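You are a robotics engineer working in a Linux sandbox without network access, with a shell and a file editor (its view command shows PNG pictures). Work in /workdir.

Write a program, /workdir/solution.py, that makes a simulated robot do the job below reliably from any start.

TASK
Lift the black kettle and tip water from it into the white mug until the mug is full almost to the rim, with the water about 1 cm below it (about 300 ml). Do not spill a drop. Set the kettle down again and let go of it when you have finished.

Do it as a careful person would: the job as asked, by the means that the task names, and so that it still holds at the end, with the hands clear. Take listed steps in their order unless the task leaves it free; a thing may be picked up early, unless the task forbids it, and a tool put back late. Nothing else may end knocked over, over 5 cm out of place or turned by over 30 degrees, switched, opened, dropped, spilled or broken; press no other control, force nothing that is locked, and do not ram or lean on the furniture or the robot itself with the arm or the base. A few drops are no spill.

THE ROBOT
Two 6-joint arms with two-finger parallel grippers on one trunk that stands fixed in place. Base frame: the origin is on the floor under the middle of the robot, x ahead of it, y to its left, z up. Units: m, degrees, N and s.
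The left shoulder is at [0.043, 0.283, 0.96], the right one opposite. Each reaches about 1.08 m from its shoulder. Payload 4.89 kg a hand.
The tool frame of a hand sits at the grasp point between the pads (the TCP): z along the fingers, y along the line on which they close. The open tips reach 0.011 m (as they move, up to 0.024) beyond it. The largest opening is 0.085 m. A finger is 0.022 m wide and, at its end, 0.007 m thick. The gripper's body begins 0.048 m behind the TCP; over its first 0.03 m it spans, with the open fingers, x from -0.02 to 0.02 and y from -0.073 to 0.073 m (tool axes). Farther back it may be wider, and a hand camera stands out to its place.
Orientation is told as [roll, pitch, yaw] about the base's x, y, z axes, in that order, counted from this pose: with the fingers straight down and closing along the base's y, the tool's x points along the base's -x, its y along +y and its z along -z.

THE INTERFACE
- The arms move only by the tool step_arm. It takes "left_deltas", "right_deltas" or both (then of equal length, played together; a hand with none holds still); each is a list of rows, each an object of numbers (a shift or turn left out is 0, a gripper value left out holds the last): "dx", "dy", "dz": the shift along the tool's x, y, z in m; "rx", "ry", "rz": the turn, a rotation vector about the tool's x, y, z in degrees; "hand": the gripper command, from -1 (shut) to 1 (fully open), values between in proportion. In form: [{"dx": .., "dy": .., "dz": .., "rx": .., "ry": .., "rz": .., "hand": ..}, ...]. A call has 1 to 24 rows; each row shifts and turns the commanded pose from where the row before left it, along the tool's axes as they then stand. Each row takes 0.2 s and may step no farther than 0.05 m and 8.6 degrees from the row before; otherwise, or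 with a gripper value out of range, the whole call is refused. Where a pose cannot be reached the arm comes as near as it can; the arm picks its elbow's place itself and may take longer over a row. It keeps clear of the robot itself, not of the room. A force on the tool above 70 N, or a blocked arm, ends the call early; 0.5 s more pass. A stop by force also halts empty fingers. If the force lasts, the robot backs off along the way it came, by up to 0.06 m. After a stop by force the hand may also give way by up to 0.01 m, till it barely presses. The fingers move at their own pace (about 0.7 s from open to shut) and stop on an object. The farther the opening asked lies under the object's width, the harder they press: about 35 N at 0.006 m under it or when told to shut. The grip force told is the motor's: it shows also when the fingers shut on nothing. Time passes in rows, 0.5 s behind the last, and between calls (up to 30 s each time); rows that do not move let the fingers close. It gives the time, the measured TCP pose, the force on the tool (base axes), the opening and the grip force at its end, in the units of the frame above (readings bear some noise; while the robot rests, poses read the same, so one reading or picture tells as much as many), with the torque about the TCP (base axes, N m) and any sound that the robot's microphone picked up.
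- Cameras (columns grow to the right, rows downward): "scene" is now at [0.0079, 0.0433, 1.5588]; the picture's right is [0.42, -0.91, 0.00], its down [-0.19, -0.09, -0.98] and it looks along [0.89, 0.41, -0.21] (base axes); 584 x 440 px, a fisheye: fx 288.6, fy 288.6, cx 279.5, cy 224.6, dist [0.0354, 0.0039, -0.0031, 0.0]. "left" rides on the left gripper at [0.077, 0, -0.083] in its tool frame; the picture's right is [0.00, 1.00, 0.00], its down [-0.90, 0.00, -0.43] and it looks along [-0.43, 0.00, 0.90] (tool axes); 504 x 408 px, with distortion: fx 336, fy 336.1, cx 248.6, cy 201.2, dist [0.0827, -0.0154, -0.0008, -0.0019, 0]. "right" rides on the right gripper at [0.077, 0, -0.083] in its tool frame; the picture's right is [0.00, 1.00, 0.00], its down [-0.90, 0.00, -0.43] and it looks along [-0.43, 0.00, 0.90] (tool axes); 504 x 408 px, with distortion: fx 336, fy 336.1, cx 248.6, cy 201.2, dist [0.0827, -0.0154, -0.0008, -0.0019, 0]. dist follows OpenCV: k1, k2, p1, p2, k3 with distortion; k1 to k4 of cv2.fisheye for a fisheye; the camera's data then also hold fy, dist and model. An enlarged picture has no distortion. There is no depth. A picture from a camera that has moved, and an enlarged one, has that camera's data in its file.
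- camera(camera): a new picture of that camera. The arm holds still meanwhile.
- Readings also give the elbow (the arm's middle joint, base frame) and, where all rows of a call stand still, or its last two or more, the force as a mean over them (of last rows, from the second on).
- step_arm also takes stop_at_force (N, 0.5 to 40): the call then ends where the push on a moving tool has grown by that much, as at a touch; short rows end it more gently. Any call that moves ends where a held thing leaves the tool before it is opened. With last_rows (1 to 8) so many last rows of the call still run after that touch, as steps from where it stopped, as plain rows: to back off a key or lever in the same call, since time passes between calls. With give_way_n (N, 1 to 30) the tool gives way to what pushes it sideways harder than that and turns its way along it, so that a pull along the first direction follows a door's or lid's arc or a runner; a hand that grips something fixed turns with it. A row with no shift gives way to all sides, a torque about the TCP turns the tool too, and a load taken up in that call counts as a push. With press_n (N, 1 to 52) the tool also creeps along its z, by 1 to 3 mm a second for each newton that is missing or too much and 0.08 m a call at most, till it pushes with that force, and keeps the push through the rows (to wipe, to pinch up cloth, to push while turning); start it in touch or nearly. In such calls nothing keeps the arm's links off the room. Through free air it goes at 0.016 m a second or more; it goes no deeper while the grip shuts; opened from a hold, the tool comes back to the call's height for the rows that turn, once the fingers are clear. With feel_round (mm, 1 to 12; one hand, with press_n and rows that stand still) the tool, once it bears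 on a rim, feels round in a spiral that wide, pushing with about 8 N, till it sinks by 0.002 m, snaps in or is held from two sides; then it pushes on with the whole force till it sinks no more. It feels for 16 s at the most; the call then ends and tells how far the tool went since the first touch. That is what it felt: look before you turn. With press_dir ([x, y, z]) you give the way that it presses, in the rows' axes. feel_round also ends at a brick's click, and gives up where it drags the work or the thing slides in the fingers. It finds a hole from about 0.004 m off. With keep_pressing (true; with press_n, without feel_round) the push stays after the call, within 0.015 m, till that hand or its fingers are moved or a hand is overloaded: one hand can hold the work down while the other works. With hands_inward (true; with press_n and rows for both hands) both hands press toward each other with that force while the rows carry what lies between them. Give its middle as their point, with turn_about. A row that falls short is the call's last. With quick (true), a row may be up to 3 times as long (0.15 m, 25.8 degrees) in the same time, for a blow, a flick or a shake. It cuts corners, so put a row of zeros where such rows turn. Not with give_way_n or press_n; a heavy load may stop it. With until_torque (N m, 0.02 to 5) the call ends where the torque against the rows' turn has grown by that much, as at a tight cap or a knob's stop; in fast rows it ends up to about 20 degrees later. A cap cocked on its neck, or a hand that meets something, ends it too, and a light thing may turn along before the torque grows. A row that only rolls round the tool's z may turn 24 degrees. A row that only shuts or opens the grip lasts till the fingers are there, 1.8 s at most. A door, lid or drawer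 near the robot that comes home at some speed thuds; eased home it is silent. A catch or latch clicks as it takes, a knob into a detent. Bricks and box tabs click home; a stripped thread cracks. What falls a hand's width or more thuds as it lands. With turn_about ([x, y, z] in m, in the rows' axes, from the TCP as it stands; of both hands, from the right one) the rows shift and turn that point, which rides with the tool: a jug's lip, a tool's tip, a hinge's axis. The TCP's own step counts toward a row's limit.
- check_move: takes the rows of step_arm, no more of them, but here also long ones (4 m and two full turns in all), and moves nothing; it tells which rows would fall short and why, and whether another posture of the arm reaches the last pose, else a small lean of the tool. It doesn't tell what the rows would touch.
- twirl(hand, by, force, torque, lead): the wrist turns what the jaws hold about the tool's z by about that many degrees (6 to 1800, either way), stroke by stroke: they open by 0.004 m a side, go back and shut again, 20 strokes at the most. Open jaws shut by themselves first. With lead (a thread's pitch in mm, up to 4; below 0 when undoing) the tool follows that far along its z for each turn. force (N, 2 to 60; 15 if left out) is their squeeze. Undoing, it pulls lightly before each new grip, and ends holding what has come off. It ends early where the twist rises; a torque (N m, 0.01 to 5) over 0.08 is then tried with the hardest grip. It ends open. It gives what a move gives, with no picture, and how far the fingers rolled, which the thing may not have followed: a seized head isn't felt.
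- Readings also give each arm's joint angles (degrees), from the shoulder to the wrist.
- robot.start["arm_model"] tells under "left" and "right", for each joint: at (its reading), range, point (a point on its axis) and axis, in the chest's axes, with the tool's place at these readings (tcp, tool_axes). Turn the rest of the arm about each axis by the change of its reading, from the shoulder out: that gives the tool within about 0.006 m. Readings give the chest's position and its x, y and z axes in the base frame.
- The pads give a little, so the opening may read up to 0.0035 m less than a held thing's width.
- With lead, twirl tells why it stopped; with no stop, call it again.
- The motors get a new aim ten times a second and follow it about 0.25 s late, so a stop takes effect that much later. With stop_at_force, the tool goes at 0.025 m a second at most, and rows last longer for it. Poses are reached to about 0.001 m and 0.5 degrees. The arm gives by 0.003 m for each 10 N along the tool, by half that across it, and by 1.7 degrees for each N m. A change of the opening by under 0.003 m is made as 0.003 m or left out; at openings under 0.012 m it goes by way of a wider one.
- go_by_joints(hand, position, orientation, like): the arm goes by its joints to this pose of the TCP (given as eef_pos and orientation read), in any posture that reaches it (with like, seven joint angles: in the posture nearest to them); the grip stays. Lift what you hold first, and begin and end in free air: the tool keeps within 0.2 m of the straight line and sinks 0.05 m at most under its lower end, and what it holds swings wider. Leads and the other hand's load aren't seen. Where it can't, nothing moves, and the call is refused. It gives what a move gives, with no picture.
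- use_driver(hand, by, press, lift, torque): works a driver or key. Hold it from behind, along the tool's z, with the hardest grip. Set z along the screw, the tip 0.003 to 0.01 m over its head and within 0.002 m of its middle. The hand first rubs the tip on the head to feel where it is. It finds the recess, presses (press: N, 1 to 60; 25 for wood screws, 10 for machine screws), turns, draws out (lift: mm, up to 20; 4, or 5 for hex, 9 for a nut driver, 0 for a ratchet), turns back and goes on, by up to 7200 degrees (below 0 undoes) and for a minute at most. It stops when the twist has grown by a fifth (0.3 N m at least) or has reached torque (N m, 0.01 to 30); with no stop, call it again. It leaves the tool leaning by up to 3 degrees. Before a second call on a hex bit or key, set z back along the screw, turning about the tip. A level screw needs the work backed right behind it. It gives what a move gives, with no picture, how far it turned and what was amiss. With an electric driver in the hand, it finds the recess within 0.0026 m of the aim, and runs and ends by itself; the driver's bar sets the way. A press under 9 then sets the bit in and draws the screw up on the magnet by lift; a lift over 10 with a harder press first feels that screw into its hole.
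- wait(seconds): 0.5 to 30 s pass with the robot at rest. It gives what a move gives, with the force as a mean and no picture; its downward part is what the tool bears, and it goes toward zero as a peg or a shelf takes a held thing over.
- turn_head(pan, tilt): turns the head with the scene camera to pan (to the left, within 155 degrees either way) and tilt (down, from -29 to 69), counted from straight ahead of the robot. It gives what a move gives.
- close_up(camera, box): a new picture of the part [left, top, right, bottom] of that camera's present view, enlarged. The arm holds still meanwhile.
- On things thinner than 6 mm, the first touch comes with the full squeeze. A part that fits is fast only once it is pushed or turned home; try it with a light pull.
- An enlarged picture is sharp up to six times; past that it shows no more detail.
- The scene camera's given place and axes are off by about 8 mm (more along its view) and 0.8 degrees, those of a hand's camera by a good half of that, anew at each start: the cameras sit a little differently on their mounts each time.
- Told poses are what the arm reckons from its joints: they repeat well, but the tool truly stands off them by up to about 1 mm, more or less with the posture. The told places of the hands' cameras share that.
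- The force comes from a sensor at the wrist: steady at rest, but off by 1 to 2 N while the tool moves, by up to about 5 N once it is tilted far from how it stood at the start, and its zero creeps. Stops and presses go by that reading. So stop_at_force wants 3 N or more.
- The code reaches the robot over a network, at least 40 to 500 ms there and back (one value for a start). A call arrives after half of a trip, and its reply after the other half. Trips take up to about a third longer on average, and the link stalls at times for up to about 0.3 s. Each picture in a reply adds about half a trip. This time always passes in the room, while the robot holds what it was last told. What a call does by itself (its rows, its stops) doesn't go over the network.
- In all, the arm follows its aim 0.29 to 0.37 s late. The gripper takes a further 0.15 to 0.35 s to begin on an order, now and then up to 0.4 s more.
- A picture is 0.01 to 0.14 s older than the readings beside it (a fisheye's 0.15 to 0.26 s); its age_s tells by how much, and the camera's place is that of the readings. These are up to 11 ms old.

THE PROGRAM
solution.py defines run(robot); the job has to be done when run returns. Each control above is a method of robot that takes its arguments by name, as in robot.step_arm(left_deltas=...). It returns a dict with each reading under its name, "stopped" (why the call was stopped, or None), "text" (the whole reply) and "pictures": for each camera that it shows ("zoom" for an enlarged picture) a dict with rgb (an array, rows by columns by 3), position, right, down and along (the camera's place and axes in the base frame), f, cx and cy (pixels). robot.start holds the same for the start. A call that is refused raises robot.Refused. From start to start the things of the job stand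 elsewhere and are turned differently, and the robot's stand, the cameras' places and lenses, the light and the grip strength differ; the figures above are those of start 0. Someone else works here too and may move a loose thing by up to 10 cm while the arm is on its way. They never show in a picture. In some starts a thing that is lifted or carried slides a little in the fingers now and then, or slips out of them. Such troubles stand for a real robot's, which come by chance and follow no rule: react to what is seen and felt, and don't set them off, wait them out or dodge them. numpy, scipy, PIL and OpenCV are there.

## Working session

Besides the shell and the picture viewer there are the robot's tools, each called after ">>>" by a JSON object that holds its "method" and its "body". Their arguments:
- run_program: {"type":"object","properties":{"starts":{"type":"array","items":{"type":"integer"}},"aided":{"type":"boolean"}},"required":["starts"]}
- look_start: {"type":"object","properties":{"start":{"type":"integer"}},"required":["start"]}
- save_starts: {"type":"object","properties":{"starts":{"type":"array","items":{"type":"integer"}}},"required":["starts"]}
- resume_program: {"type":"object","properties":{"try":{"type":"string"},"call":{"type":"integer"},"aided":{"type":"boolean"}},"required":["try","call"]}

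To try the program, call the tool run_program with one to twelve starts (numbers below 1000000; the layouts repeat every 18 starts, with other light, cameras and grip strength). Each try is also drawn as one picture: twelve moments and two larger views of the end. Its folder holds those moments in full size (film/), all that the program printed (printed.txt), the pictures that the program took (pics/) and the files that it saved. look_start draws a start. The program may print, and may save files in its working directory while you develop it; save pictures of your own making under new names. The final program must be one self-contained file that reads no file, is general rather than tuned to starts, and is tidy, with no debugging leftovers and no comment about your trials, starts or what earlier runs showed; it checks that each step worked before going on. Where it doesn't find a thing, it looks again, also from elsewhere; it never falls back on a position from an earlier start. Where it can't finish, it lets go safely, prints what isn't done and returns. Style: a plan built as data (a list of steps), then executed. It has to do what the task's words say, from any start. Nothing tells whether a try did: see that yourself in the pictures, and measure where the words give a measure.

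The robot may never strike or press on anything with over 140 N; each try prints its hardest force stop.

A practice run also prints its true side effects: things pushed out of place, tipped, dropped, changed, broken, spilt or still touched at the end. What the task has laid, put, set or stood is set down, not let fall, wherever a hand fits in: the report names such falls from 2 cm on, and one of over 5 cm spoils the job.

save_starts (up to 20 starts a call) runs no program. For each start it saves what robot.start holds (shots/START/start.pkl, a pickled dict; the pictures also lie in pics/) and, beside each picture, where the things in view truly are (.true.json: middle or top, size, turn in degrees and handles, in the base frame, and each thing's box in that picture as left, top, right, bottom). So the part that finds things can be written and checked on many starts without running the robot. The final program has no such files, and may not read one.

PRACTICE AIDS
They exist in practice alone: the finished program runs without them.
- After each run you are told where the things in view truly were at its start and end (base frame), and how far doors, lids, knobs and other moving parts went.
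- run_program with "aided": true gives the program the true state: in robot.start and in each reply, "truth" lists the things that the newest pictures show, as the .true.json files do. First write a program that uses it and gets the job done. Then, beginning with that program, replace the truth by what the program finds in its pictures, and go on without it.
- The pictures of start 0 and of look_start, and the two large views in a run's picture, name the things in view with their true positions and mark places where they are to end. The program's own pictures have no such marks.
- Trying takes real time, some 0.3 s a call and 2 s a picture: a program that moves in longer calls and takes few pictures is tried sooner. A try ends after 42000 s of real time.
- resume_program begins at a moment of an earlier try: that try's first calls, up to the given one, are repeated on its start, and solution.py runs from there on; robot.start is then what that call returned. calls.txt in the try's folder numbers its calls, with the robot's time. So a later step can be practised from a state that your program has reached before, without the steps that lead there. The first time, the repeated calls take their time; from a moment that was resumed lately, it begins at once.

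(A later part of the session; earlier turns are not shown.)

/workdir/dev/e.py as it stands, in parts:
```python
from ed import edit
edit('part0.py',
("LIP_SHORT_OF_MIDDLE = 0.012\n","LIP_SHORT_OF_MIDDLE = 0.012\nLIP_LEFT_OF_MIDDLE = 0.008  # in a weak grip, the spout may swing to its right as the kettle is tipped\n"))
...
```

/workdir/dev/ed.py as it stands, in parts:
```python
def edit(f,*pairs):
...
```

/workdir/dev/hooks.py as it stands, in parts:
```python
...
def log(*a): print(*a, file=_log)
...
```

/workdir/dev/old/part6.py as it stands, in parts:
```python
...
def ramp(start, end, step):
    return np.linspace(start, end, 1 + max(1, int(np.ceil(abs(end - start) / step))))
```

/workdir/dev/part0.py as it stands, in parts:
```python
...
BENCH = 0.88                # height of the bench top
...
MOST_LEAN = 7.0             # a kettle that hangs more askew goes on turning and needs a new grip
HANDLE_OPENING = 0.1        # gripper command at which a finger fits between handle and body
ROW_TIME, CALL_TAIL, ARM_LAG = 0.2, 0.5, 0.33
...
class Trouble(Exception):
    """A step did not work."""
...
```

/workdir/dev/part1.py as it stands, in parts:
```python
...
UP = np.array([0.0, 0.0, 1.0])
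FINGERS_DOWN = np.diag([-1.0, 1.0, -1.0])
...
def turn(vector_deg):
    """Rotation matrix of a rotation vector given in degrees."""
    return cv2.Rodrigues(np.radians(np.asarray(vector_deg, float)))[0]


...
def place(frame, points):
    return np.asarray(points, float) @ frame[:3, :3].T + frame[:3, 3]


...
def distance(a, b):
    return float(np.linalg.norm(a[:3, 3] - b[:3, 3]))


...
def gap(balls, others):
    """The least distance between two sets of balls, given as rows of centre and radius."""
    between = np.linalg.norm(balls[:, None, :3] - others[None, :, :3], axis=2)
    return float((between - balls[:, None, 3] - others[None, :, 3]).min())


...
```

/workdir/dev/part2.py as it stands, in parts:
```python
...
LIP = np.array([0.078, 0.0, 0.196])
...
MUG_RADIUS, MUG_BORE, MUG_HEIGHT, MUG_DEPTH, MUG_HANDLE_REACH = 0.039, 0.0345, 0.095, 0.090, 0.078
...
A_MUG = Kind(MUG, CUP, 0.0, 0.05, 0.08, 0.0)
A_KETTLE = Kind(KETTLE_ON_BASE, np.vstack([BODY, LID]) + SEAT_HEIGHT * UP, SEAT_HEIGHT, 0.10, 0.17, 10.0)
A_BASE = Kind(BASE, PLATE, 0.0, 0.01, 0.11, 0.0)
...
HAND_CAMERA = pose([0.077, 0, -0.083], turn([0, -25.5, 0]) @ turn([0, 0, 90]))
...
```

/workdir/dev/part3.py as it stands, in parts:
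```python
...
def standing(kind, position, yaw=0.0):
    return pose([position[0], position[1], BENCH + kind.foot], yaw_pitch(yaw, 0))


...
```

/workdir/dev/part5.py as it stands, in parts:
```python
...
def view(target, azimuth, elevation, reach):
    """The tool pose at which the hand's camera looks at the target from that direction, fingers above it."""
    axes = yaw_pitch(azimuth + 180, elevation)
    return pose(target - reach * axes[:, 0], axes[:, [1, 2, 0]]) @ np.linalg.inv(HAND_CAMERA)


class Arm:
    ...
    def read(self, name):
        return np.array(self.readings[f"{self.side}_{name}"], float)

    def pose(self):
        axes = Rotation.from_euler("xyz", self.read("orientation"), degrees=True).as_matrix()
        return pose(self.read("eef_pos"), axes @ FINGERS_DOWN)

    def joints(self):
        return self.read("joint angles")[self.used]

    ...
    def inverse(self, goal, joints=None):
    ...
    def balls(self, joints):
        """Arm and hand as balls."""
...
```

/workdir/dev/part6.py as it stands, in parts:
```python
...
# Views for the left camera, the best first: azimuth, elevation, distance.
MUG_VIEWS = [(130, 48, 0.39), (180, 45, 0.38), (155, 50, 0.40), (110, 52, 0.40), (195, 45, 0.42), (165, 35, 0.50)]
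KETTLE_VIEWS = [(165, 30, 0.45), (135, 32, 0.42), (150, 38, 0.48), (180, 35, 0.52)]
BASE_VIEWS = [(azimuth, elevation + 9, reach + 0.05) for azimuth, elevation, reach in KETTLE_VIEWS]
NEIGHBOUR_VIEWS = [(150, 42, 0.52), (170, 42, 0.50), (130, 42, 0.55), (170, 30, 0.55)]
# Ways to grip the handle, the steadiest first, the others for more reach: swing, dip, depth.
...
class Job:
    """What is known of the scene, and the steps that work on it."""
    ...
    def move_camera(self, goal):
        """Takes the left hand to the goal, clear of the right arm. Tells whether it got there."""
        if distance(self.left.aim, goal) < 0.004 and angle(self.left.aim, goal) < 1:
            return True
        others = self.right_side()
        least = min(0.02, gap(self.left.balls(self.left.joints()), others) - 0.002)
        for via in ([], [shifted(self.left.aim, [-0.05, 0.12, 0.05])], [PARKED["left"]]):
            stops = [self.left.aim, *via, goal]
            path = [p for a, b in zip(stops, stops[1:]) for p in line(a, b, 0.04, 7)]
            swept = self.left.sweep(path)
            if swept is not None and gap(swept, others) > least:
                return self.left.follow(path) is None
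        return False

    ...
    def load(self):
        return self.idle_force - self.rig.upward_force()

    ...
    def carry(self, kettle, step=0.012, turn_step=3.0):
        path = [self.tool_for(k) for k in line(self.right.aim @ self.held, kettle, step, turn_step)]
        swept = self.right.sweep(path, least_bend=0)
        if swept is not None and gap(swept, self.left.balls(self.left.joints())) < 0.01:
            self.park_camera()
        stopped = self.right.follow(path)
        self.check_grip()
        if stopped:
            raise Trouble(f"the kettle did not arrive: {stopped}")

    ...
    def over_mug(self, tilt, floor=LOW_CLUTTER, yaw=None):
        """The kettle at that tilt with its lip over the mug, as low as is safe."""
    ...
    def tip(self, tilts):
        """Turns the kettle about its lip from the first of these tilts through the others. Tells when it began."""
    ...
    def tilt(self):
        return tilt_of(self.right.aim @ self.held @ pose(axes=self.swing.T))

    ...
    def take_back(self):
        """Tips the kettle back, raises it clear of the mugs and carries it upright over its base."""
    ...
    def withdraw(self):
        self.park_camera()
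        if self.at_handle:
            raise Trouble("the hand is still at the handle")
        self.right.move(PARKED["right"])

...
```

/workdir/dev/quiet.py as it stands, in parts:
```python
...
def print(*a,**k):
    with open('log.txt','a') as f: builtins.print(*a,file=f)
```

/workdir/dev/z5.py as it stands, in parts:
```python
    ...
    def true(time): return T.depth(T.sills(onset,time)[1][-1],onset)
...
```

```bash
cd /workdir/dev; cat -n part6.py | sed -n 250,480p; cat z6.py vtest.py run.sh build.sh
```

```text
   250	        """From the side and a little above, with one finger through the handle under its top arm."""
   251	        for swing, dip, depth in GRIPS:
   252	            axes = yaw_pitch(swing - 90, dip)[:, [2, 1, 0]] * [-1, 1, 1]
   253	            grip = self.kettle @ pose(HANDLE_GRIP + depth * axes[:, 2], axes)
   254	            if self.right.sweep([grip @ pose([0, 0, -0.2]), shifted(grip, 0.02 * UP)]) is not None:
   255	                return grip
   256	        raise Trouble("the kettle's handle is out of reach")
   257	
   258	    def handle_in_reach(self):
   259	        return self.grip_pose() is not None
   260	
   261	    def take_handle(self):
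   262	        """Closes in on the handle by stages, looking at each whether the kettle is still there."""
   263	        self.move_camera(view(self.kettle[:3, 3] + A_KETTLE.middle * UP, *KETTLE_VIEWS[0]))
   264	        self.right.move(shifted(self.grip_pose() @ pose([0, 0, -0.24]), 0.03 * UP), hand=HANDLE_OPENING)
   265	        self.idle_force = self.rig.upward_force()
   266	        for stand_off in (0.15, 0.06):
   267	            self.right.move(self.grip_pose() @ pose([0, 0, -stand_off]), 0.02)
   268	            self.at_handle = True
   269	            before, self.kettle = self.kettle, self.locate("kettle", A_KETTLE, self.kettle, KETTLE_VIEWS)[0][0]
   270	            if distance(before, self.kettle) > 0.015:
   271	                raise Trouble("the kettle is not where it was")
   272	        grip = self.grip_pose()
   273	        self.right.move(grip @ pose([0, 0, -0.04]), 0.01)
   274	        self.right.move(grip, 0.005, stop_at_force=15)
   275	        self.right.follow([grip], hand=-1)
   276	        if self.gripping():
   277	            self.held = self.held_upright = np.linalg.inv(self.right.pose()) @ self.kettle
   278	            self.base = standing(A_BASE, self.kettle[:3, 3])
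   279	
   280	    def lift(self):
   281	        for height in (0.02, 0.04):
   282	            self.carry(self.over_base(height), 0.004)
   283	        weight = self.load()
   284	        if weight < 5:
   285	            raise Slipped("the hand does not bear the kettle")
   286	        self.flow = self.flow or Flow(weight)
   287	        self.watch_kettle(self.base_views())
   288	        self.raise_off_base()
   289	
   290	    def raise_off_base(self):
   291	        for height in (0.07, CARRY_LIFT):
   292	            self.carry(self.over_base(height), 0.01, 2)
   293	        self.watch_upright()
   294	
   295	    def watch_upright(self):
   296	        self.watch_kettle(self.base_views())
   297	        self.held_upright = self.held
   298	
   299	    def hangs_free(self):
   300	        return self.gripping() and self.in_hand()[2, 3] > ABOVE_MUGS - 0.02 and tilt_of(self.in_hand()) < 15
   301	
   302	    def choose_side(self):
   303	        """Finds the mug anew, and the side from which the lip gets lowest with room for the camera."""
   304	        if not self.hangs_free():
   305	            self.take_back()
   306	            if tilt_of(self.in_hand()) > MOST_LEAN:
   307	                self.set_down()
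   308	                raise Slipped("the kettle has turned in the fingers")
   309	        self.locate_other_mugs()
   310	        self.mug = self.locate("mug", A_MUG, self.mug, MUG_VIEWS)[0][0]
   311	        cameras = {azimuth: self.left.sweep([self.pour_view(azimuth)]) for azimuth in range(100, 201, 10)}
   312	        tilts, options = [self.flow.ready_tilt, *(self.flow.guess + np.arange(0, 16, 3)), 95], []
   313	        for yaw in range(60, 181, 10):
   314	            low = [self.over_mug(tilt, yaw=yaw) for tilt in tilts]
   315	            if self.right.sweep([self.tool_for(k) for k in self.way_in(yaw) + low], least_bend=20) is None:
   316	                continue
   317	            taken = np.vstack([self.right.sweep([self.tool_for(k) for k in low]), *map(kettle_balls, low)])
   318	            drop = max(place(kettle, LIP)[2] for kettle in low[1:]) - BENCH - MUG_HEIGHT
   319	            for azimuth, camera in cameras.items():
   320	                if camera is not None and abs(azimuth - yaw) <= 50 and gap(camera, taken) > 0.025:
   321	                    cost = 1000 * (drop + max(0, 0.06 - gap(camera, taken)))
   322	                    options.append((cost + 0.05 * (abs(yaw - 130) + abs(azimuth - yaw - 30)), yaw, azimuth))
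   323	        self.pour_yaw, self.pour_azimuth = min(options)[1:] if options else (None, None)
   324	
   325	    def side_chosen(self):
   326	        return self.pour_yaw is not None
   327	
   328	    def bring_over_mug(self):
   329	        self.park_camera()
   330	        for kettle in self.way_in():
   331	            self.carry(kettle)
   332	        self.watch_kettle(self.side_views())
   333	        self.watch_mug()
   334	
   335	    def lip_over_mug(self, within=0.04):
   336	        lip, wanted = (place(kettle, LIP) for kettle in (self.in_hand(), self.over_mug(self.flow.ready_tilt)))
   337	        return np.linalg.norm((lip - wanted)[:2]) < within and lip[2] > BENCH + MUG_HEIGHT
   338	
   339	    def aim_spout(self):
   340	        """Lowers the spout and sets it over the mug as both are seen from the side and from the front."""
   341	        self.carry(self.over_mug(self.flow.ready_tilt), 0.006, 1.5)
   342	        side = self.watch_kettle(self.side_views())
   343	        self.watch_kettle([self.pour_view(self.pour_azimuth + more) for more in (0, -10, 10, -20)], [side])
   344	        self.mug = self.watch_mug()
   345	        self.carry(self.over_mug(self.flow.ready_tilt), 0.004, 1)
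   346	
   347	    def spout_aimed(self):
   348	        return self.lip_over_mug(within=0.005)
   349	
   350	    def tip(self, tilts):
   351	        """Turns the kettle about its lip from the first of these tilts through the others. Tells when it began."""
   352	        path = [self.tool_for(self.over_mug(tilt)) for tilt in tilts]
   353	        astray = self.right.aim[:3, 3] - path[0][:3, 3]
   354	        stopped = self.right.follow([shifted(tool, astray * max(0, 1 - row / 4)) for row, tool in enumerate(path)][1:])
   355	        began = self.rig.readings["t"] - CALL_TAIL - ROW_TIME * (len(tilts) - 1)
   356	        self.flow.record(began, tilts)
   357	        self.check_grip()
   358	        if stopped:
   359	            raise Trouble(f"the kettle did not tip as told: {stopped}")
   360	        return began
   361	
   362	    def tilt(self):
   363	        return tilt_of(self.right.aim @ self.held @ pose(axes=self.swing.T))
   364	
   365	    def pour(self):
   366	        """Pours, looks at the water at rest, and tops the mug up if it has to."""
   367	        picture = self.pour_picture()
   368	        if self.dry_steps is None:
   369	            self.dry_steps, self.dry_force = wall_steps(picture, self.mug), self.rig.upward_force()
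   370	        for _ in range(TRIES):
   371	            self.pour_once()
   372	            self.rig.wait(1.0)
   373	            self.depth = waterline(self.pour_picture(), self.mug, self.dry_steps)
   374	            self.flow.sightings.clear()
   375	            self.flow.see(self.rig.readings["t"], self.depth)
   376	            if self.depth is None or self.full():
   377	                break
   378	
   379	    def pour_once(self):
   380	        """Tips the kettle to just short of pouring, then tips on and looks by turns until the flow says stop."""
   381	        flow, readings = self.flow, self.rig.readings
   382	        self.tip(ramp(self.tilt(), max(self.tilt(), flow.sill(readings["t"]) - 5), 1.5))
   383	        pauses, last = [], False
   384	        while not last:
   385	            ended, picture = readings["t"], self.pour_picture()
   386	            pause = np.median(pauses or [0.6])
   387	            flow.see(ended + 0.35 * pause - picture.age, waterline(picture, self.mug, self.dry_steps))
   388	            tilts, last = flow.next_tilts(ended + pause, self.tilt(), pause)
   389	            if self.pouring_blind() or self.tilt() > MOST_TILT - 0.1:
   390	                tilts, last = tipping_back(tilts[:1]), True
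   391	            pauses.append(self.tip(tilts) - ended)
   392	
   393	    def pouring_blind(self):
   394	        """Whether water has left the kettle that ought to show in the mug by now, and does not."""
   395	        lighter = self.right.read("ft_force")[2] - self.dry_force
   396	        return not self.flow.water_seen() and self.tilt() > self.flow.guess + 10 and lighter > 1.2
   397	
   398	    def full(self):
   399	        return self.depth is not None and self.depth < WANTED_DEPTH + DEPTH_TOLERANCE
   400	
   401	    def take_back(self):
   402	        """Tips the kettle back, raises it clear of the mugs and carries it upright over its base."""
   403	        self.check_grip()
   404	        if self.flow is not None and self.tilt() > self.flow.ready_tilt + 2:
   405	            self.tip(ramp(self.tilt(), self.flow.ready_tilt, 2.0))
   406	            self.rig.wait(2.0)
   407	        self.park_camera()
   408	        if self.tilt() > 20 and self.side_chosen():
   409	            for kettle in reversed(self.way_in()):
   410	                self.carry(kettle, 0.008, 2)
   411	        elif self.in_hand()[2, 3] < ABOVE_MUGS - 0.02:
   412	            self.raise_off_base()
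   413	        self.held, self.swing = self.held_upright, np.eye(3)    # upright, it sags in the hand again
   414	        self.carry(self.over_base(CARRY_LIFT))
   415	        self.watch_upright()
   416	
   417	    def set_down(self):
   418	        """Finds the base anew and lowers the kettle onto it, by sight at first and then by feel."""
   419	        self.check_grip()
   420	        if self.hangs_free():
   421	            self.base = self.locate("kettle's base", A_BASE, self.base, BASE_VIEWS)[0][0]
   422	            self.carry(self.over_base(CARRY_LIFT), 0.008, 2)
   423	        for height in (0.06, 0.02, 0.02, 0.02):
   424	            goal = self.over_base(height)
   425	            self.carry(goal, 0.008, 2)
   426	            self.watch_kettle(self.base_views())
   427	            if height < 0.03 and distance(goal, self.in_hand()) < 0.003:
   428	                break
   429	        self.carry(self.over_base(0.016) @ pose([-SWING_AT_TOUCH, 0, 0]), 0.004, 1)
   430	        self.lower_by_feel()
   431	        self.watch_kettle(self.base_views())
   432	
   433	    def lower_by_feel(self):
   434	        """Lowers the kettle until something bears it. Tells whether that was felt."""
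   435	        stopped = None
   436	        while not stopped and self.in_hand()[2, 3] > BENCH - 0.02:
   437	            path = line(self.right.aim, shifted(self.right.aim, -0.04 * UP), 0.002, 1)
   438	            stopped = self.right.follow(path, stop_at_force=6)
   439	        return "force" in (stopped or "")
   440	
   441	    def seated(self):
   442	        kettle = self.in_hand()
   443	        aside, lowest = np.linalg.norm(kettle[:2, 3] - self.base[:2, 3]), place(kettle, BODY)[:, 2].min()
   444	        return aside < 0.008 and lowest < BENCH + SEAT_HEIGHT + 0.003 and tilt_of(kettle) < 8
   445	
   446	    def let_go(self):
   447	        """Opens the hand, once the kettle stands, as far as the handle's loop allows and draws it straight back."""
   448	        if self.held is not None and self.gripping() and not self.seated():
   449	            self.right.follow(line(self.right.aim, self.tool_for(self.over_base(0.03)), 0.004, 1), stop_at_force=8)
   450	            if not self.lower_by_feel():
   451	                raise Trouble("the kettle does not stand yet")
   452	        self.held = None
   453	        if self.at_handle:
   454	            self.park_camera()
   455	            self.right.follow([self.right.aim], hand=HANDLE_OPENING)
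   456	            self.right.move(shifted(self.right.aim, -0.005 * UP), 0.003)
   457	            if self.load() > 5:
   458	                raise Trouble("the kettle hangs on a finger")
   459	            self.right.move(self.right.aim @ pose([0, 0, -0.06]), 0.005, stop_at_force=15)
   460	            self.at_handle = False
   461	            self.right.move(shifted(self.right.aim @ pose([0, 0, -0.12]), 0.03 * UP), 0.03)
   462	
   463	    def hand_empty(self):
   464	        return not self.at_handle and self.right.read("gripper_width") > 0.04
   465	
   466	    def withdraw(self):
   467	        self.park_camera()
   468	        if self.at_handle:
   469	            raise Trouble("the hand is still at the handle")
   470	        self.right.move(PARKED["right"])
   471	
   472	    def hands_clear(self):
   473	        return all(distance(arm.pose(), PARKED[arm.side]) < 0.02 for arm in (self.left, self.right))
   474	
   475	
exec(open('vtest.py').read())
D=load2('021_start219')['data']
S=pickle.load(open(sorted(glob.glob('../shots/*/start.pkl'))[0],'rb'))
class R: start=S
rig=Rig(R)
print(S['arm_model']['right'])
d=[x for x in D if x['step']=='bring'][0]
rig.readings.update(d['read'])
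def rep(jl,jr):
    A,B=rig.left.balls(np.array(jl)),rig.right.balls(np.array(jr))
    G=np.linalg.norm(A[:,None,:3]-B[None,:,:3],axis=2)-A[:,None,3]-B[None,:,3]
    for k in np.argsort(G.ravel())[:4]:
        i,j=np.unravel_index(k,G.shape); print('  gap %.3f left %d right %d'%(G[i,j],i,j),A[i,:3],B[j,:3])
    print('  L',rig.left.forward(np.array(jl))[1].round(3).tolist()); print('  R',rig.right.forward(np.array(jr))[1].round(3).tolist())
print(rig.left.pose()[:3,3])
rep(rig.left.joints(),[3.6,25.2,87.6,191.7,60.6,-63.5])
d=[x for x in D if x['step']=='bring'][-1]; rig.readings.update(d['read'])
rep([57.9,24.9,46.4,80.4,125.,75.],rig.right.joints())
d=[x for x in D if x['step']=='aim'][0]; rig.readings.update(d['read'])
rep([56.5,16.2,60.5,91.6,123.5,64.1],rig.right.joints())
import pickle, time, sys
import lib
from dat import *
for f in range(7): exec(open(f'part{f}.py').read())
np.set_printoptions(precision=4,suppress=True,linewidth=160)
def tk(d):
    K=lib.true_kettle(d) if d.get('truth') else None; return None if K is None else pose(*K)
def tm(d): return pose(lib.true_mug(d)-0.095*UP)
def tool(d,h): return pose(d['read'][h+'_eef_pos'],lib.axes_of(d['read'][h+'_orientation']))
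def pic(d): return Picture(d['pic'],d['mount']).without((OPEN_FINGERS,tool(d,'left')),(HOLDING_HAND,tool(d,'right')))
def draw(p,thing,T,gamma=0.7,im=None,col=(0,255,0)):
    if im is None: im=(255*(p.rgb/255)**gamma).astype(np.uint8); im[p.hidden>0,2]=160
    for shape in thing:
        pts,n=outline(p,shape,p.seen(T))
        for u in p.pixels(place(T,pts)): cv2.circle(im,(int(round(u[0]*16)),int(round(u[1]*16))),14,col,-1,cv2.LINE_AA,4)
    return im
#!/bin/bash
cd /workdir/dev; PYTHONPATH=/workdir/dev:$PYTHONPATH python3 "$@"
#!/bin/bash
# build.sh final | dry | wet
cd /workdir/dev; cat part[0-7].py > ../solution.py
case $1 in
 dry) cat hooks.py >> ../solution.py; echo "DRY=True" >> ../solution.py;;
 wet) cat hooks.py >> ../solution.py; echo "DRY=False" >> ../solution.py;;
esac
[ -n "$2" ] && cat $2 >> ../solution.py
cd ..; python3 -m pyflakes solution.py 2>/dev/null; python3 -m py_compile solution.py; wc -l solution.py
```

```bash
cd /workdir/dev; cat ed.py; cat lib.py | head -60; cat dat.py; ls ../shots | tr '\n' ' '; ls ../shots/0 ../shots/0/pics; cat ../shots/0/pics/*scene*.true.json | head -60
```

```text
def edit(f,*pairs):
    f='/workdir/dev/'+f; s=open(f).read()
    for p in pairs:
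        if len(p)==2:
            a,b=p; assert s.count(a)==1,(f,s.count(a),a); s=s.replace(a,b)
        else:
            a,e,b=p; i=s.index(a); j=s.index(e,i); s=s[:i]+b+s[j:]
    open(f,'w').write(s)
import numpy as np, cv2, pickle, time
from scipy.spatial.transform import Rotation as Rot
np.set_printoptions(precision=4,suppress=True,linewidth=160)
HOME_AXES = np.diag([-1.0, 1.0, -1.0])
UP=np.array([0,0,1.])
def unit(v):
    v=np.asarray(v,float); return v/np.linalg.norm(v)
def axes_of(o): return Rot.from_euler('xyz',o,degrees=True).as_matrix()@HOME_AXES
def angles_of(R): return Rot.from_matrix(R@HOME_AXES).as_euler('xyz',degrees=True)
def rot(axis,deg): return Rot.from_rotvec(unit(axis)*np.radians(deg)).as_matrix()
def frame(z,x):
    z=unit(z); x=unit(np.asarray(x,float)-z*np.dot(x,z)); return np.column_stack([x,np.cross(z,x),z])
def heading(yaw,pitch): return rot(UP,yaw)@rot([0,1,0],pitch)@np.array([1.,0,0])
CAM_AT=np.array([0.077,0,-0.083]); CAM_AXES=np.column_stack([[0,1,0],unit([-0.9024,0,-0.431]),unit([-0.431,0,0.9024])])
def aim(eye,target,down):
    al=unit(np.asarray(target)-eye); dn=unit(np.asarray(down,float)-al*np.dot(down,al))
    R=np.column_stack([np.cross(dn,al),dn,al])@CAM_AXES.T
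    return np.asarray(eye)-R@CAM_AT,R
def project(pic,P):
    d=np.atleast_2d(P)-pic['position']; c=d@np.column_stack([pic['right'],pic['down'],pic['along']])
    x,y=c[:,0]/c[:,2],c[:,1]/c[:,2]; k=pic.get('dist')
    if k is not None and pic.get('model')=='fisheye':
        r=np.hypot(x,y)+1e-12; t=np.arctan(r); s=t*(1+k[0]*t**2+k[1]*t**4+k[2]*t**6+k[3]*t**8)/r; x,y=x*s,y*s
    elif k is not None:
        r=x*x+y*y; s=1+k[0]*r+k[1]*r*r+k[4]*r**3
        x,y=x*s+2*k[2]*x*y+k[3]*(r+2*x*x),y*s+k[2]*(r+2*y*y)+2*k[3]*x*y
    return np.column_stack([pic['cx']+pic['f']*x,pic['cy']+pic.get('fy',pic['f'])*y])
class Bot:
    def __init__(s,robot):
        s.r=robot; s.last=robot.start; s.cmd={}; s.log=[]
        for h in('left','right'): s.sync(h)
    def pose(s,h): return np.array(s.last[h+'_eef_pos']),axes_of(s.last[h+'_orientation'])
    def sync(s,h): s.cmd[h]=s.pose(h)
    def rows(s,h,poses,grip=None):
        p,R=s.cmd[h]; out=[]
        for p2,R2 in poses:
            d=R.T@(p2-p); v=np.degrees(Rot.from_matrix(R.T@R2).as_rotvec())
            row=dict(zip(('dx','dy','dz','rx','ry','rz'),map(float,np.r_[d,v])))
            if grip is not None: row['hand']=grip
            out.append(row); p,R=p2,R2
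        return out
    def line(s,h,p2,R2=None,step=0.03,turn=6,start=None):
        p,R=start or s.cmd[h]; p2=np.asarray(p2,float); R2=R if R2 is None else R2
        v=Rot.from_matrix(R2@R.T).as_rotvec()
        n=max(1,int(np.ceil(max(np.linalg.norm(p2-p)/step,np.degrees(np.linalg.norm(v))/turn))))
        return [(p+(p2-p)*i/n,Rot.from_rotvec(v*i/n).as_matrix()@R) for i in range(1,n+1)]
    def play(s,h,poses,grip=None,**kw):
        for i in range(0,len(poses),24):
            part=poses[i:i+24]
            s.last=s.r.step_arm(**{h+'_deltas':s.rows(h,part,grip)},**kw); s.cmd[h]=part[-1]
            if s.last['stopped']:
                print('STOPPED',s.last['stopped']); s.sync(h); break
        return s.last
    def move(s,h,p,R=None,grip=None,step=0.03,turn=6,**kw): return s.play(h,s.line(h,p,R,step,turn),grip,**kw)
    def grip(s,h,g,n=1): return s.play(h,[s.cmd[h]]*n,g)
    def say(s,h,tag=''):
        p,R=s.pose(h); L=s.last
        print(tag,'t',L['t'],'p',p,'err',p-s.cmd[h][0],'rerr',np.degrees(Rot.from_matrix(R@s.cmd[h][1].T).as_rotvec()).round(2),'q',L[h+'_joint angles'],'F',L[h+'_ft_force'],'T',L[h+'_torque'],'w',L[h+'_gripper_width'],L[h+'_grip_force'])
    def keep(s,name,reply):
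        pickle.dump(reply,open(name+'.pkl','wb')); return reply
import pickle,cv2,glob,numpy as np
def load(run):
    f=glob.glob(f'/workdir/runs/{run}/data.pkl')[0]; D={}
    for d in pickle.load(open(f,'rb')):
        d['pic']['rgb']=cv2.imdecode(d['pic'].pop('png'),1); D[d['tag']]=d
    return D
RUNS=['010_start1']+[f'011_start{s}' for s in (20,22,24,26,27,30,31,32,36)]
def sheet(ims,cols,name='/workdir/pics/a.png'):
    from PIL import Image
    h=max(i.shape[0] for i in ims); w=max(i.shape[1] for i in ims)
    W=np.zeros((h*((len(ims)+cols-1)//cols),w*min(cols,len(ims)),3),np.uint8)
    for k,i in enumerate(ims): W[k//cols*h:k//cols*h+i.shape[0],k%cols*w:k%cols*w+i.shape[1]]=i
    Image.fromarray(W).save(name)
def load2(run):
    D=pickle.load(open(f'/workdir/runs/{run}/data2.pkl','rb'))
    for d in D['data']: d['pic']['rgb']=cv2.imdecode(d['pic'].pop('png'),1)
    return D
0 1 10 11 12 13 14 15 16 17 2 3 4 5 6 7 8 9 ../shots/0:
pics
start.pkl

../shots/0/pics:
000_left.json
000_left.png
000_left.true.json
000_right.json
000_right.png
000_right.true.json
000_scene.json
000_scene.png
000_scene.true.json
{"time_s": 0.0, "things": [{"name": "kettle", "centre": [0.98, 0.077, 0.994], "size": [0.219, 0.156, 0.196], "yaw": -90.0, "tilt": 0, "foot_top_z": [0.896, 1.092], "handles": [[0.98, -0.017, 1.009]], "box": [345, 293, 407, 357]}, {"name": "mug", "centre": [0.831, 0.112, 0.927], "size": [0.116, 0.078, 0.095], "yaw": 82.0, "tilt": 0, "foot_top_z": [0.88, 0.975], "handles": [[0.838, 0.165, 0.935]], "box": [341, 344, 377, 381]}, {"name": "microwave power dial", "centre": [0.57, 0.397, 1.074], "handles": [[0.57, 0.397, 1.074]], "moves": "turns", "axis": [1.0, 0.0, 0.0], "pivot": [0.584, 0.397, 1.074], "now": 180.0, "shut_open": [0.0, 180.0], "box": [238, 339, 254, 356]},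 {"name": "microwave timer dial", "centre": [0.57, 0.397, 0.977], "handles": [[0.57, 0.397, 0.977]], "moves": "turns", "axis": [1.0, 0.0, 0.0], "pivot": [0.584, 0.397, 0.977], "now": -0.0, "shut_open": [0.0, 300.0], "box": [240, 365, 255, 382]}]}
```

```bash
cd /workdir/dev; cat faults.py; cat w6.py; cat sm.py; grep -h "yaw\b" ../runs/021_start*/log.txt | head -20; nproc
```

```text
_once=set()
def _faulty(step):
    def act(j):
        first=step.name not in _once; _once.add(step.name)
        if first and step.name=='take': j.kettle=shifted(j.kettle,[-0.03,-0.05,0]); log('FAULT kettle')
        if first and step.name=='bring': j.mug=shifted(j.mug,[-0.04,0.06,0]); log('FAULT mug')
        if first and step.name=='pour': j.mug=shifted(j.mug,[0.015,0.01,0]); log('FAULT mug in pour')
        if first and step.name=='choose': log('FAULT slipped'); raise Slipped('injected')
        step.act(j)
    return step._replace(act=act)
PLAN=[_faulty(s) for s in PLAN]
import sys
from dat import *
ims=[]
for r in sys.argv[1:]:
    P=[d for d in load2(r)['data'] if d['step']=='pour']
    for i in (0,3,len(P)-3,len(P)-1): ims.append(cv2.resize(P[i]['pic']['rgb'][::-1,::-1],None,fx=0.75,fy=0.75,interpolation=cv2.INTER_AREA))
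sheet(ims,4)
import sys,glob,re
for f in sorted(glob.glob(f'/workdir/runs/{sys.argv[1]}*/log.txt')):
    L=open(f).read().split('\n'); print('==',f.split('/')[3],L[-2])
    for i,l in enumerate(L):
        if re.search(sys.argv[2],l): print(l[:int(sys.argv[3]) if len(sys.argv)>3 else 200])
   yaw 150 170 mug [ 0.6775 -0.0309]
   yaw 150 180 mug [ 0.6774 -0.0309]
   yaw 160 180 mug [0.6595 0.0786]
   yaw 130 150 mug [ 0.8166 -0.0048]
   yaw 130 150 mug [0.7329 0.1269]
   yaw 170 190 mug [0.6363 0.0103]
   yaw 130 150 mug [0.7408 0.0456]
   yaw 130 150 mug [0.7441 0.0551]
   yaw 130 150 mug [ 0.7823 -0.0217]
   yaw 110 130 mug [0.7047 0.057 ]
   yaw 130 150 mug [ 0.8357 -0.0389]
   yaw 160 180 mug [ 0.7428 -0.0781]
   yaw 130 150 mug [0.775  0.1377]
2
```

```bash
cd /workdir/dev; cat > z12.py <<'E'
import json,glob
for s in range(18):
    T={}
    for f in glob.glob(f'/workdir/shots/{s}/pics/*.true.json'):
        for t in json.load(open(f))['things']:
            if 'mug' in t['name'] or t['name']=='kettle': T[t['name']]=(t['centre'][:2],t.get('yaw'))
    print(s,T)
E
python3 z12.py; grep -h "others" ../runs/02[01]_start*/log.txt | cut -c1-200
```

```text
0 {'kettle': ([0.98, 0.077], -90.0), 'mug': ([0.831, 0.112], 82.0)}
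1 {'kettle': ([1.03, 0.077], -90.0), 'mug': ([0.792, 0.141], 17.0)}
2 {'kettle': ([1.03, 0.027], -90.0), 'mug': ([0.775, 0.016], -55.0)}
3 {'kettle': ([0.98, 0.027], -90.0), 'mug': ([0.695, -0.036], -12.0)}
4 {'kettle': ([0.98, 0.027], -90.0), 'mug': ([0.671, 0.091], 48.0)}
5 {'kettle': ([1.03, -0.023], -90.0), 'mug': ([0.733, 0.034], 39.0)}
6 {'kettle': ([0.98, 0.027], -90.0), 'mug': ([0.823, -0.024], -74.0)}
7 {'kettle': ([0.98, 0.027], -90.0), 'mug': ([0.714, 0.131], 165.0)}
8 {'kettle': ([0.98, 0.027], -90.0), 'mug': ([0.76, -0.188], 40.0)}
9 {'kettle': ([0.98, 0.077], -90.0), 'mug': ([0.728, 0.058], 133.0)}
10 {'kettle': ([1.03, 0.027], -90.0), 'mug': ([0.735, 0.071], 121.0)}
11 {'kettle': ([0.98, 0.027], -90.0), 'mug': ([0.791, -0.007], 60.0)}
12 {'kettle': ([1.03, 0.077], -90.0), 'mug': ([0.688, 0.048], -153.0)}
13 {'kettle': ([1.03, -0.023], -90.0), 'mug': ([0.819, -0.048], -156.0)}
14 {'kettle': ([0.98, 0.077], -90.0), 'mug': ([0.725, -0.074], 157.0)}
15 {'kettle': ([0.98, -0.023], -90.0), 'mug': ([0.72, -0.439], 80.0)}
16 {'kettle': ([0.98, 0.027], -90.0), 'mug': ([0.693, 0.024], 169.0)}
17 {'kettle': ([0.98, -0.023], -90.0), 'mug': ([0.76, -0.417], 120.0)}
   others [[0.8, -0.196], [1.185, -0.539], [0.737, -0.266], [1.024, -0.553], [1.171, -0.455]] true []
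   others [[1.185, -0.658], [0.744, -0.175], [0.688, -0.245], [1.136, -0.595], [0.744, -0.378]] true []
   others [[0.793, -0.217], [1.199, -0.322], [0.765, -0.35], [0.73, -0.28]] true []
   others [[1.122, -0.455], [0.842, -0.252], [1.136, -0.378], [0.842, -0.455], [0.793, -0.343]] true []
   others [[0.744, -0.259], [0.989, -0.567], [1.171, -0.483], [1.059, -0.63], [0.716, -0.392], [1.094, -0.427], [1.136, -0.7]] true []
   others [[0.744, -0.259], [1.143, -0.462], [0.716, -0.392], [1.059, -0.63], [0.975, -0.553], [1.08, -0.413], [0.681, -0.322]] true []
   others [[0.751, -0.126], [1.059, -0.644], [1.003, -0.581], [1.115, -0.7], [0.681, -0.196]] true []
   others [[1.017, -0.392], [0.744, -0.434], [0.779, -0.308], [1.094, -0.252], [1.08, -0.329], [1.01, -0.266]] true []
   others [[0.751, -0.182], [0.688, -0.245], [0.744, -0.378], [1.199, -0.616]] true []
   others [[1.066, -0.63], [0.751, -0.203], [1.003, -0.574], [0.716, -0.336], [1.199, -0.497], [1.143, -0.7], [1.108, -0.434]] true []
   others [[1.199, -0.364], [0.667, -0.259], [1.129, -0.476], [0.982, -0.511], [1.171, -0.21], [1.052, -0.588]] true []
   others [[0.793, -0.273], [0.772, -0.406], [1.199, -0.483], [1.136, -0.427]] true []
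   others [[1.143, -0.413], [1.01, -0.595], [0.695, -0.308], [1.122, -0.532]] true []
   others [[0.8, -0.217], [0.765, -0.35], [1.199, -0.434], [1.108, -0.581]] true []
   others [[1.108, -0.42], [0.8, -0.238], [1.178, -0.343], [0.744, -0.315], [0.793, -0.441], [1.108, -0.301], [0.842, -0.56]] true []
   others [[0.779, -0.252], [0.716, -0.329], [0.744, -0.406]] true []
   others [[1.108, -0.469], [0.842, -0.259], [1.122, -0.378], [0.814, -0.392]] true []
```

```bash
cd /workdir/dev; cat > z13.py <<'E'
import glob,re,pickle,ast
L={}
for f in sorted(glob.glob('/workdir/runs/*/log.txt')):
    s=int(re.search(r'start(\d+)',f).group(1))%18; t=open(f).read()
    m=re.search(r'yaw \d+ \d+ mug \[\s*(\S+)\s+(\S+?)\s*\]',t); o=re.search(r'others (\[.*\]) true',t)
    if m and o: L[s]=(f.split('/')[3],[float(m.group(1)),float(m.group(2))],ast.literal_eval(o.group(1)))
for s in sorted(L): print(s,L[s][:2],L[s][2][:1])
pickle.dump(L,open('layouts.pkl','wb'))
E
python3 z13.py
```

```text
0 ('014_start108', [0.8266, 0.0948]) [[0.744, -0.112]]
1 ('021_start235', [0.775, 0.1377]) [[1.108, -0.469]]
2 ('020_start200', [0.7655, 0.032]) [[0.8, -0.196]]
3 ('021_start219', [0.6775, -0.0309]) [[0.744, -0.259]]
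4 ('021_start220', [0.6595, 0.0786]) [[0.751, -0.126]]
5 ('015_start113', [0.7182, 0.0237]) [[0.8, -0.266]]
6 ('021_start222', [0.8166, -0.0048]) [[1.017, -0.392]]
7 ('021_start223', [0.7329, 0.1269]) [[0.751, -0.182]]
8 ('021_start224', [0.6363, 0.0103]) [[1.066, -0.63]]
9 ('021_start225', [0.7408, 0.0456]) [[1.199, -0.364]]
10 ('021_start226', [0.7441, 0.0551]) [[0.793, -0.273]]
11 ('021_start227', [0.7823, -0.0217]) [[1.143, -0.413]]
12 ('021_start228', [0.7047, 0.057]) [[0.8, -0.217]]
13 ('021_start229', [0.8357, -0.0389]) [[1.108, -0.42]]
14 ('021_start230', [0.7428, -0.0781]) [[0.779, -0.252]]
15 ('014_start105', [0.6674, 0.0116]) [[0.744, -0.322]]
16 ('014_start106', [0.7114, 0.0218]) [[1.059, -0.637]]
17 ('014_start107', [0.7734, 0.0576]) [[1.199, -0.658]]
```

```bash
cd /workdir/dev; python3 - <<'E'
from ed import edit
edit('part6.py',("least = min(0.02, gap(self.left.balls(self.left.joints()), others) - 0.002)","least = min(ARM_GAP, gap(self.left.balls(self.left.joints()), others) - 0.002)"),
("gap(swept, self.left.balls(self.left.joints())) < 0.01:","gap(swept, self.left.balls(self.left.joints())) < 0.8 * ARM_GAP:"),
("gap(camera, taken) > 0.025:","gap(camera, taken) > 1.2 * ARM_GAP:"))
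edit('part0.py',("HANDLE_OPENING = 0.1 ","ARM_GAP = 0.025             # between the two arms\nHANDLE_OPENING = 0.1 "))
E
cat > z14.py <<'E'
exec(open('vtest.py').read())
exec(open('part7.py').read())
import json
L=pickle.load(open('layouts.pkl','rb'))
class Fake:
    class Refused(Exception): pass
    def __init__(s,S): s.start=S; s.r=dict(S); s.rig=None
    def step_arm(s,**k):
        side='left' if 'left_deltas' in k else 'right'; arm=getattr(s.rig,side); P=arm.aim; q=arm.joints(); out={}
        for row in k[side+'_deltas']:
            if np.linalg.norm([row['dx'],row['dy'],row['dz']])>0.05 or np.linalg.norm([row['rx'],row['ry'],row['rz']])>8.6: raise s.Refused('row')
            P2=P@pose([row['dx'],row['dy'],row['dz']],turn([row['rx'],row['ry'],row['rz']]))
            q2=arm.inverse(P2,q)
            if q2 is None: s.notes.append('noIK '+side); break
            P,q=P2,q2
            other=s.rig.right if side=='left' else s.rig.left
            s.gap=min(s.gap,gap(arm.balls(q),other.balls(other.joints())))
            if 'hand' in row: out[side+'_gripper_width']=0.022 if row['hand']<0 else 0.047
        J=arm.read('joint angles'); J[arm.used]=q
        out.update({side+'_eef_pos':P[:3,3],side+'_orientation':Rotation.from_matrix(P[:3,:3]@FINGERS_DOWN).as_euler('xyz',degrees=True),side+'_joint angles':J,'stopped':None,'t':10.})
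        return out
    def wait(s,**k): return {'right_mean force':[0,0,0],'stopped':None}
def go(lay,d):
    S=pickle.load(open(f'../shots/{lay}/start.pkl','rb')); F=Fake(S); F.notes=[]; F.gap=1
    kp=[t for f in glob.glob(f'../shots/{lay}/pics/*.true.json') for t in json.load(open(f))['things'] if t['name']=='kettle'][0]['centre']
    j=Job(F); F.rig=j.rig
    j.kettle=standing(A_KETTLE,[kp[0],kp[1]+0.031],90); j.mug=standing(A_MUG,np.add(L[lay][1],d)); j.other_mugs=[standing(A_MUG,o) for o in L[lay][2]]
    j.other_mugs=[o for o in j.other_mugs if distance(o,j.mug)>0.08]
    def wk(views,earlier=()):
        for i,g in enumerate(views):
            if j.move_camera(g):
                if i: F.notes.append(f'{F.step}:view{i}')
                return
        raise Trouble('no view')
    def loc(name,kind,exp,dirs,count=1):
        n=0
        for i,dn in enumerate(dirs):
            n+=j.move_camera(view(exp[:3,3]+kind.middle*UP,*dn))
            if n==count:
                if i>=count: F.notes.append(f'{F.step}:{name}{i}')
                return [(exp,None)]
        raise Trouble('no view '+name)
    def lom():
        if not any(j.move_camera(view(j.mug[:3, 3] + [0.06, -0.15, 0.05], *direction)) for direction in NEIGHBOUR_VIEWS): raise Trouble('neigh')
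    j.watch_kettle=wk; j.locate=loc; j.locate_other_mugs=lom; j.watch_mug=lambda: j.mug; j.load=lambda:14.1
    try:
        F.step='s'; j.withdraw(); loc('mug',A_MUG,j.mug,MUG_VIEWS,2); loc('kettle',A_KETTLE,j.kettle,KETTLE_VIEWS,2)
        for n in ('take_handle','lift','choose_side','bring_over_mug','aim_spout'):
            F.step=n[:5]; getattr(j,n)()
            if n=='choose_side' and j.pour_yaw is None: raise Trouble('no side')
        cam=j.left.pose()@HAND_CAMERA; az=np.degrees(np.arctan2(*(cam[:3,3]-j.mug[:3,3])[1::-1]))%360
        lips=np.array([place(j.over_mug(t),LIP)[2]-BENCH-MUG_HEIGHT for t in np.arange(55,95)])*1000
        F.step='pour'; j.tip(ramp(j.tilt(),90,1.5))
        F.step='back'; j.take_back(); loc('base',A_BASE,j.base,BASE_VIEWS)
        print(lay,d,'yaw',j.pour_yaw,j.pour_azimuth,'az %.0f'%az,'lip %.0f %.0f %.0f jump %.1f'%(lips[15],lips[22],lips[30],np.abs(np.diff(lips)).max()),'gap %.3f'%F.gap,F.notes)
    except (Trouble,Fake.Refused) as e: print(lay,d,'FAILED',F.step,e,F.notes)
for lay in range(int(sys.argv[1]),int(sys.argv[2])):
    for d in eval(sys.argv[3]): go(lay,d)
E
time (./run.sh z14.py 0 9 "[(0,0)]" > /tmp/a.txt & ./run.sh z14.py 9 18 "[(0,0)]" > /tmp/b.txt; wait); cat /tmp/a.txt /tmp/b.txt
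```

```text
0 (0, 0) yaw 130 150 az 150 lip 13 10 10 jump 3.1 gap 0.071 []
1 (0, 0) yaw 130 150 az 150 lip 13 10 10 jump 3.1 gap 0.075 []
2 (0, 0) yaw 150 170 az 170 lip 13 10 10 jump 3.1 gap 0.030 []
3 (0, 0) yaw 150 170 az 170 lip 13 10 10 jump 4.2 gap 0.025 ['aim_s:view1']
4 (0, 0) yaw 160 180 az 180 lip 13 10 10 jump 4.7 gap 0.040 []
5 (0, 0) yaw 140 160 az 160 lip 13 10 10 jump 3.1 gap 0.025 []
6 (0, 0) yaw 130 150 az 150 lip 13 10 10 jump 3.1 gap 0.061 []
7 (0, 0) yaw 130 150 az 150 lip 13 10 10 jump 3.1 gap 0.071 []
8 (0, 0) yaw 170 190 az 190 lip 13 10 10 jump 3.1 gap 0.071 ['bring:view1', 'aim_s:view1']
9 (0, 0) yaw 130 150 az 150 lip 13 10 10 jump 3.1 gap 0.071 []
10 (0, 0) yaw 130 150 az 150 lip 13 10 10 jump 3.1 gap 0.071 []
11 (0, 0) yaw 130 150 az 150 lip 13 10 10 jump 3.1 gap 0.071 []
12 (0, 0) yaw 150 170 az 170 lip 13 10 10 jump 3.1 gap 0.033 []
13 (0, 0) yaw 130 150 az 150 lip 13 10 10 jump 3.1 gap 0.071 []
14 (0, 0) yaw 160 180 az 180 lip 13 10 10 jump 3.1 gap 0.048 ['bring:view1', 'aim_s:view1']
15 (0, 0) yaw 130 150 az 150 lip 13 10 10 jump 3.1 gap 0.071 []
16 (0, 0) yaw 130 150 az 150 lip 13 10 10 jump 3.1 gap 0.071 []
17 (0, 0) yaw 130 150 az 150 lip 13 10 10 jump 3.9 gap 0.071 []
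real	0m7.637s
user	0m14.926s
sys	0m0.123s
```

```bash
cd /workdir/dev; D="[(0.09,0),(-0.09,0),(0,0.09),(0,-0.09),(-0.06,-0.06),(-0.06,0.06),(0.06,-0.06)]"; time (./run.sh z14.py 0 9 "$D" > /tmp/a.txt & ./run.sh z14.py 9 18 "$D" > /tmp/b.txt; wait); cat /tmp/a.txt /tmp/b.txt | grep -v "lip 13 10 10 jump [34].. gap 0.0[3-9]. \[\]"
```

```text
2 (-0.09, 0) yaw 160 180 az 180 lip 13 10 10 jump 3.7 gap 0.030 ['aim_s:view1']
2 (0, -0.09) yaw 170 190 az 190 lip 13 10 10 jump 3.1 gap 0.071 ['bring:view1', 'aim_s:view1']
2 (-0.06, -0.06) yaw 170 190 az 190 lip 13 10 10 jump 3.1 gap 0.071 ['bring:view1', 'aim_s:view1']
3 (-0.09, 0) yaw 90 110 az 110 lip 13 10 10 jump 3.1 gap 0.029 []
3 (0, -0.09) yaw 180 180 az 180 lip 13 10 10 jump 3.1 gap 0.029 ['bring:view1', 'aim_s:view1']
3 (-0.06, -0.06) yaw 180 190 az 190 lip 13 10 10 jump 3.1 gap 0.035 ['bring:view1', 'aim_s:view1']
3 (0.06, -0.06) yaw 150 170 az 170 lip 13 10 10 jump 3.1 gap 0.037 ['bring:view1', 'aim_s:view1']
4 (0, -0.09) yaw 180 200 az 200 lip 38 23 10 jump 4.3 gap 0.067 ['bring:view1', 'aim_s:view1']
4 (-0.06, -0.06) yaw 180 200 az 200 lip 35 15 10 jump 4.6 gap 0.071 ['bring:view1', 'aim_s:view1']
4 (0.06, -0.06) yaw 170 190 az 190 lip 13 10 10 jump 3.1 gap 0.071 ['bring:view1', 'aim_s:view1']
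5 (0, -0.09) yaw 160 180 az 180 lip 13 10 10 jump 3.1 gap 0.056 ['bring:view1', 'aim_s:view1']
5 (-0.06, -0.06) yaw 170 190 az 190 lip 13 10 10 jump 3.1 gap 0.065 ['bring:view1', 'aim_s:view1']
5 (0.06, -0.06) yaw 140 160 az 160 lip 13 10 10 jump 4.4 gap 0.024 []
6 (0.09, 0) yaw 110 130 az 130 lip 65 60 34 jump 3.4 gap 0.066 []
6 (0, -0.09) yaw 120 140 az 140 lip 78 56 29 jump 3.4 gap 0.033 []
6 (-0.06, -0.06) yaw 140 160 az 160 lip 13 10 10 jump 3.1 gap 0.044 ['aim_s:view1']
6 (0.06, -0.06) FAILED choos neigh []
7 (0, -0.09) yaw 150 170 az 170 lip 13 10 10 jump 3.1 gap 0.024 []
8 (0.09, 0) yaw 150 170 az 170 lip 13 10 10 jump 3.1 gap 0.035 ['aim_s:view1']
8 (0, -0.09) yaw 180 190 az 190 lip 43 25 10 jump 4.5 gap 0.049 ['bring:view1', 'aim_s:view1']
8 (0.06, -0.06) yaw 170 190 az 190 lip 13 10 10 jump 3.1 gap 0.071 ['bring:view1', 'aim_s:view1']
10 (0, -0.09) yaw 150 170 az 170 lip 13 10 10 jump 3.1 gap 0.071 ['bring:view1', 'aim_s:view1']
10 (-0.06, -0.06) yaw 150 170 az 170 lip 13 10 10 jump 3.1 gap 0.032 ['aim_s:view1']
11 (0, -0.09) yaw 130 150 az 150 lip 13 10 10 jump 3.1 gap 0.026 []
12 (0, -0.09) yaw 170 190 az 190 lip 13 10 10 jump 3.1 gap 0.075 ['bring:view1', 'aim_s:view1']
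12 (0.06, -0.06) yaw 150 170 az 170 lip 13 10 10 jump 3.1 gap 0.033 ['aim_s:view1']
13 (-0.09, 0) yaw 160 180 az 180 lip 13 10 10 jump 3.1 gap 0.071 ['bring:view1', 'aim_s:view1']
13 (0, -0.09) yaw 150 170 az 170 lip 13 10 10 jump 3.1 gap 0.041 ['bring:view1', 'aim_s:view1']
13 (-0.06, -0.06) yaw 170 190 az 190 lip 13 10 10 jump 3.1 gap 0.053 ['bring:view1', 'aim_s:view1']
13 (0.06, -0.06) yaw 110 130 az 130 lip 29 10 10 jump 3.5 gap 0.052 []
14 (0.09, 0) FAILED choos neigh []
14 (-0.09, 0) yaw 180 190 az 190 lip 13 10 10 jump 3.1 gap 0.035 ['bring:view1', 'aim_s:view1']
14 (0, 0.09) yaw 140 160 az 160 lip 13 10 10 jump 3.1 gap 0.025 []
14 (0, -0.09) FAILED choos no view mug []
14 (-0.06, -0.06) yaw 180 180 az 180 lip 42 26 10 jump 4.6 gap 0.032 ['bring:view2', 'aim_s:view2']
14 (-0.06, 0.06) yaw 160 180 az 180 lip 13 10 10 jump 3.1 gap 0.071 ['bring:view1', 'aim_s:view1']
14 (0.06, -0.06) FAILED choos neigh []
15 (0, -0.09) yaw 150 170 az 170 lip 13 10 10 jump 3.4 gap 0.044 ['bring:view1', 'aim_s:view1']
15 (0.06, -0.06) yaw 140 160 az 160 lip 13 10 10 jump 3.1 gap 0.045 ['aim_s:view1']
16 (-0.06, -0.06) yaw 140 160 az 160 lip 13 10 10 jump 3.1 gap 0.046 ['aim_s:view1']
17 (0, -0.09) yaw 150 170 az 170 lip 13 10 10 jump 3.1 gap 0.026 ['aim_s:view1']
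17 (-0.06, -0.06) yaw 160 180 az 180 lip 13 10 10 jump 3.1 gap 0.071 ['bring:view1', 'aim_s:view1']
real	0m52.422s
user	1m43.379s
sys	0m0.144s
```

```bash
cd /workdir/dev; python3 - <<'E'
from ed import edit
edit('part6.py',("MUG_VIEWS = [(130, 48, 0.39), (180, 45, 0.38), (155, 50, 0.40), (110, 52, 0.40), (195, 45, 0.42), (165, 35, 0.50)]",
"MUG_VIEWS = [(130, 48, 0.39), (180, 45, 0.38), (155, 50, 0.40), (110, 52, 0.40), (195, 45, 0.42), (165, 35, 0.50),\n             (125, 38, 0.52), (115, 35, 0.62)]"),
("(130, 42, 0.55), (170, 30, 0.55)]","(130, 42, 0.55), (170, 30, 0.55), (135, 35, 0.65), (125, 35, 0.75)]"))
E
D="[(0.09,0),(0,-0.09),(0.06,-0.06),(0.03,-0.095)]"; (./run.sh z14.py 6 7 "$D" > /tmp/a.txt & ./run.sh z14.py 13 15 "$D" > /tmp/b.txt; wait); cat /tmp/a.txt /tmp/b.txt; ./build.sh wet; awk 'length>120' part*.py
```

```text
6 (0.09, 0) yaw 110 130 az 130 lip 65 60 34 jump 3.4 gap 0.066 []
6 (0, -0.09) yaw 120 140 az 140 lip 78 56 29 jump 3.4 gap 0.033 []
6 (0.06, -0.06) yaw 100 120 az 120 lip 74 54 29 jump 3.4 gap 0.052 []
6 (0.03, -0.095) yaw 110 130 az 130 lip 77 56 29 jump 3.4 gap 0.045 ['choos:mug3']
13 (0.09, 0) yaw 120 140 az 140 lip 13 10 10 jump 3.1 gap 0.050 []
13 (0, -0.09) yaw 150 170 az 170 lip 13 10 10 jump 3.1 gap 0.041 ['bring:view1', 'aim_s:view1']
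13 (0.06, -0.06) yaw 110 130 az 130 lip 29 10 10 jump 3.5 gap 0.052 []
13 (0.03, -0.095) yaw 120 140 az 140 lip 32 14 10 jump 3.5 gap 0.027 []
14 (0.09, 0) yaw 130 150 az 150 lip 13 10 10 jump 3.1 gap 0.061 ['choos:mug5']
14 (0, -0.09) yaw 180 180 az 180 lip 29 19 13 jump 3.0 gap 0.033 ['choos:mug6', 'bring:view2', 'aim_s:view2']
14 (0.06, -0.06) yaw 150 170 az 170 lip 14 10 10 jump 3.1 gap 0.023 ['choos:mug5', 'bring:view1', 'aim_s:view1']
14 (0.03, -0.095) yaw 130 150 az 150 lip 13 10 10 jump 3.1 gap 0.044 ['choos:mug6', 'aim_s:view2']
1295 solution.py
```

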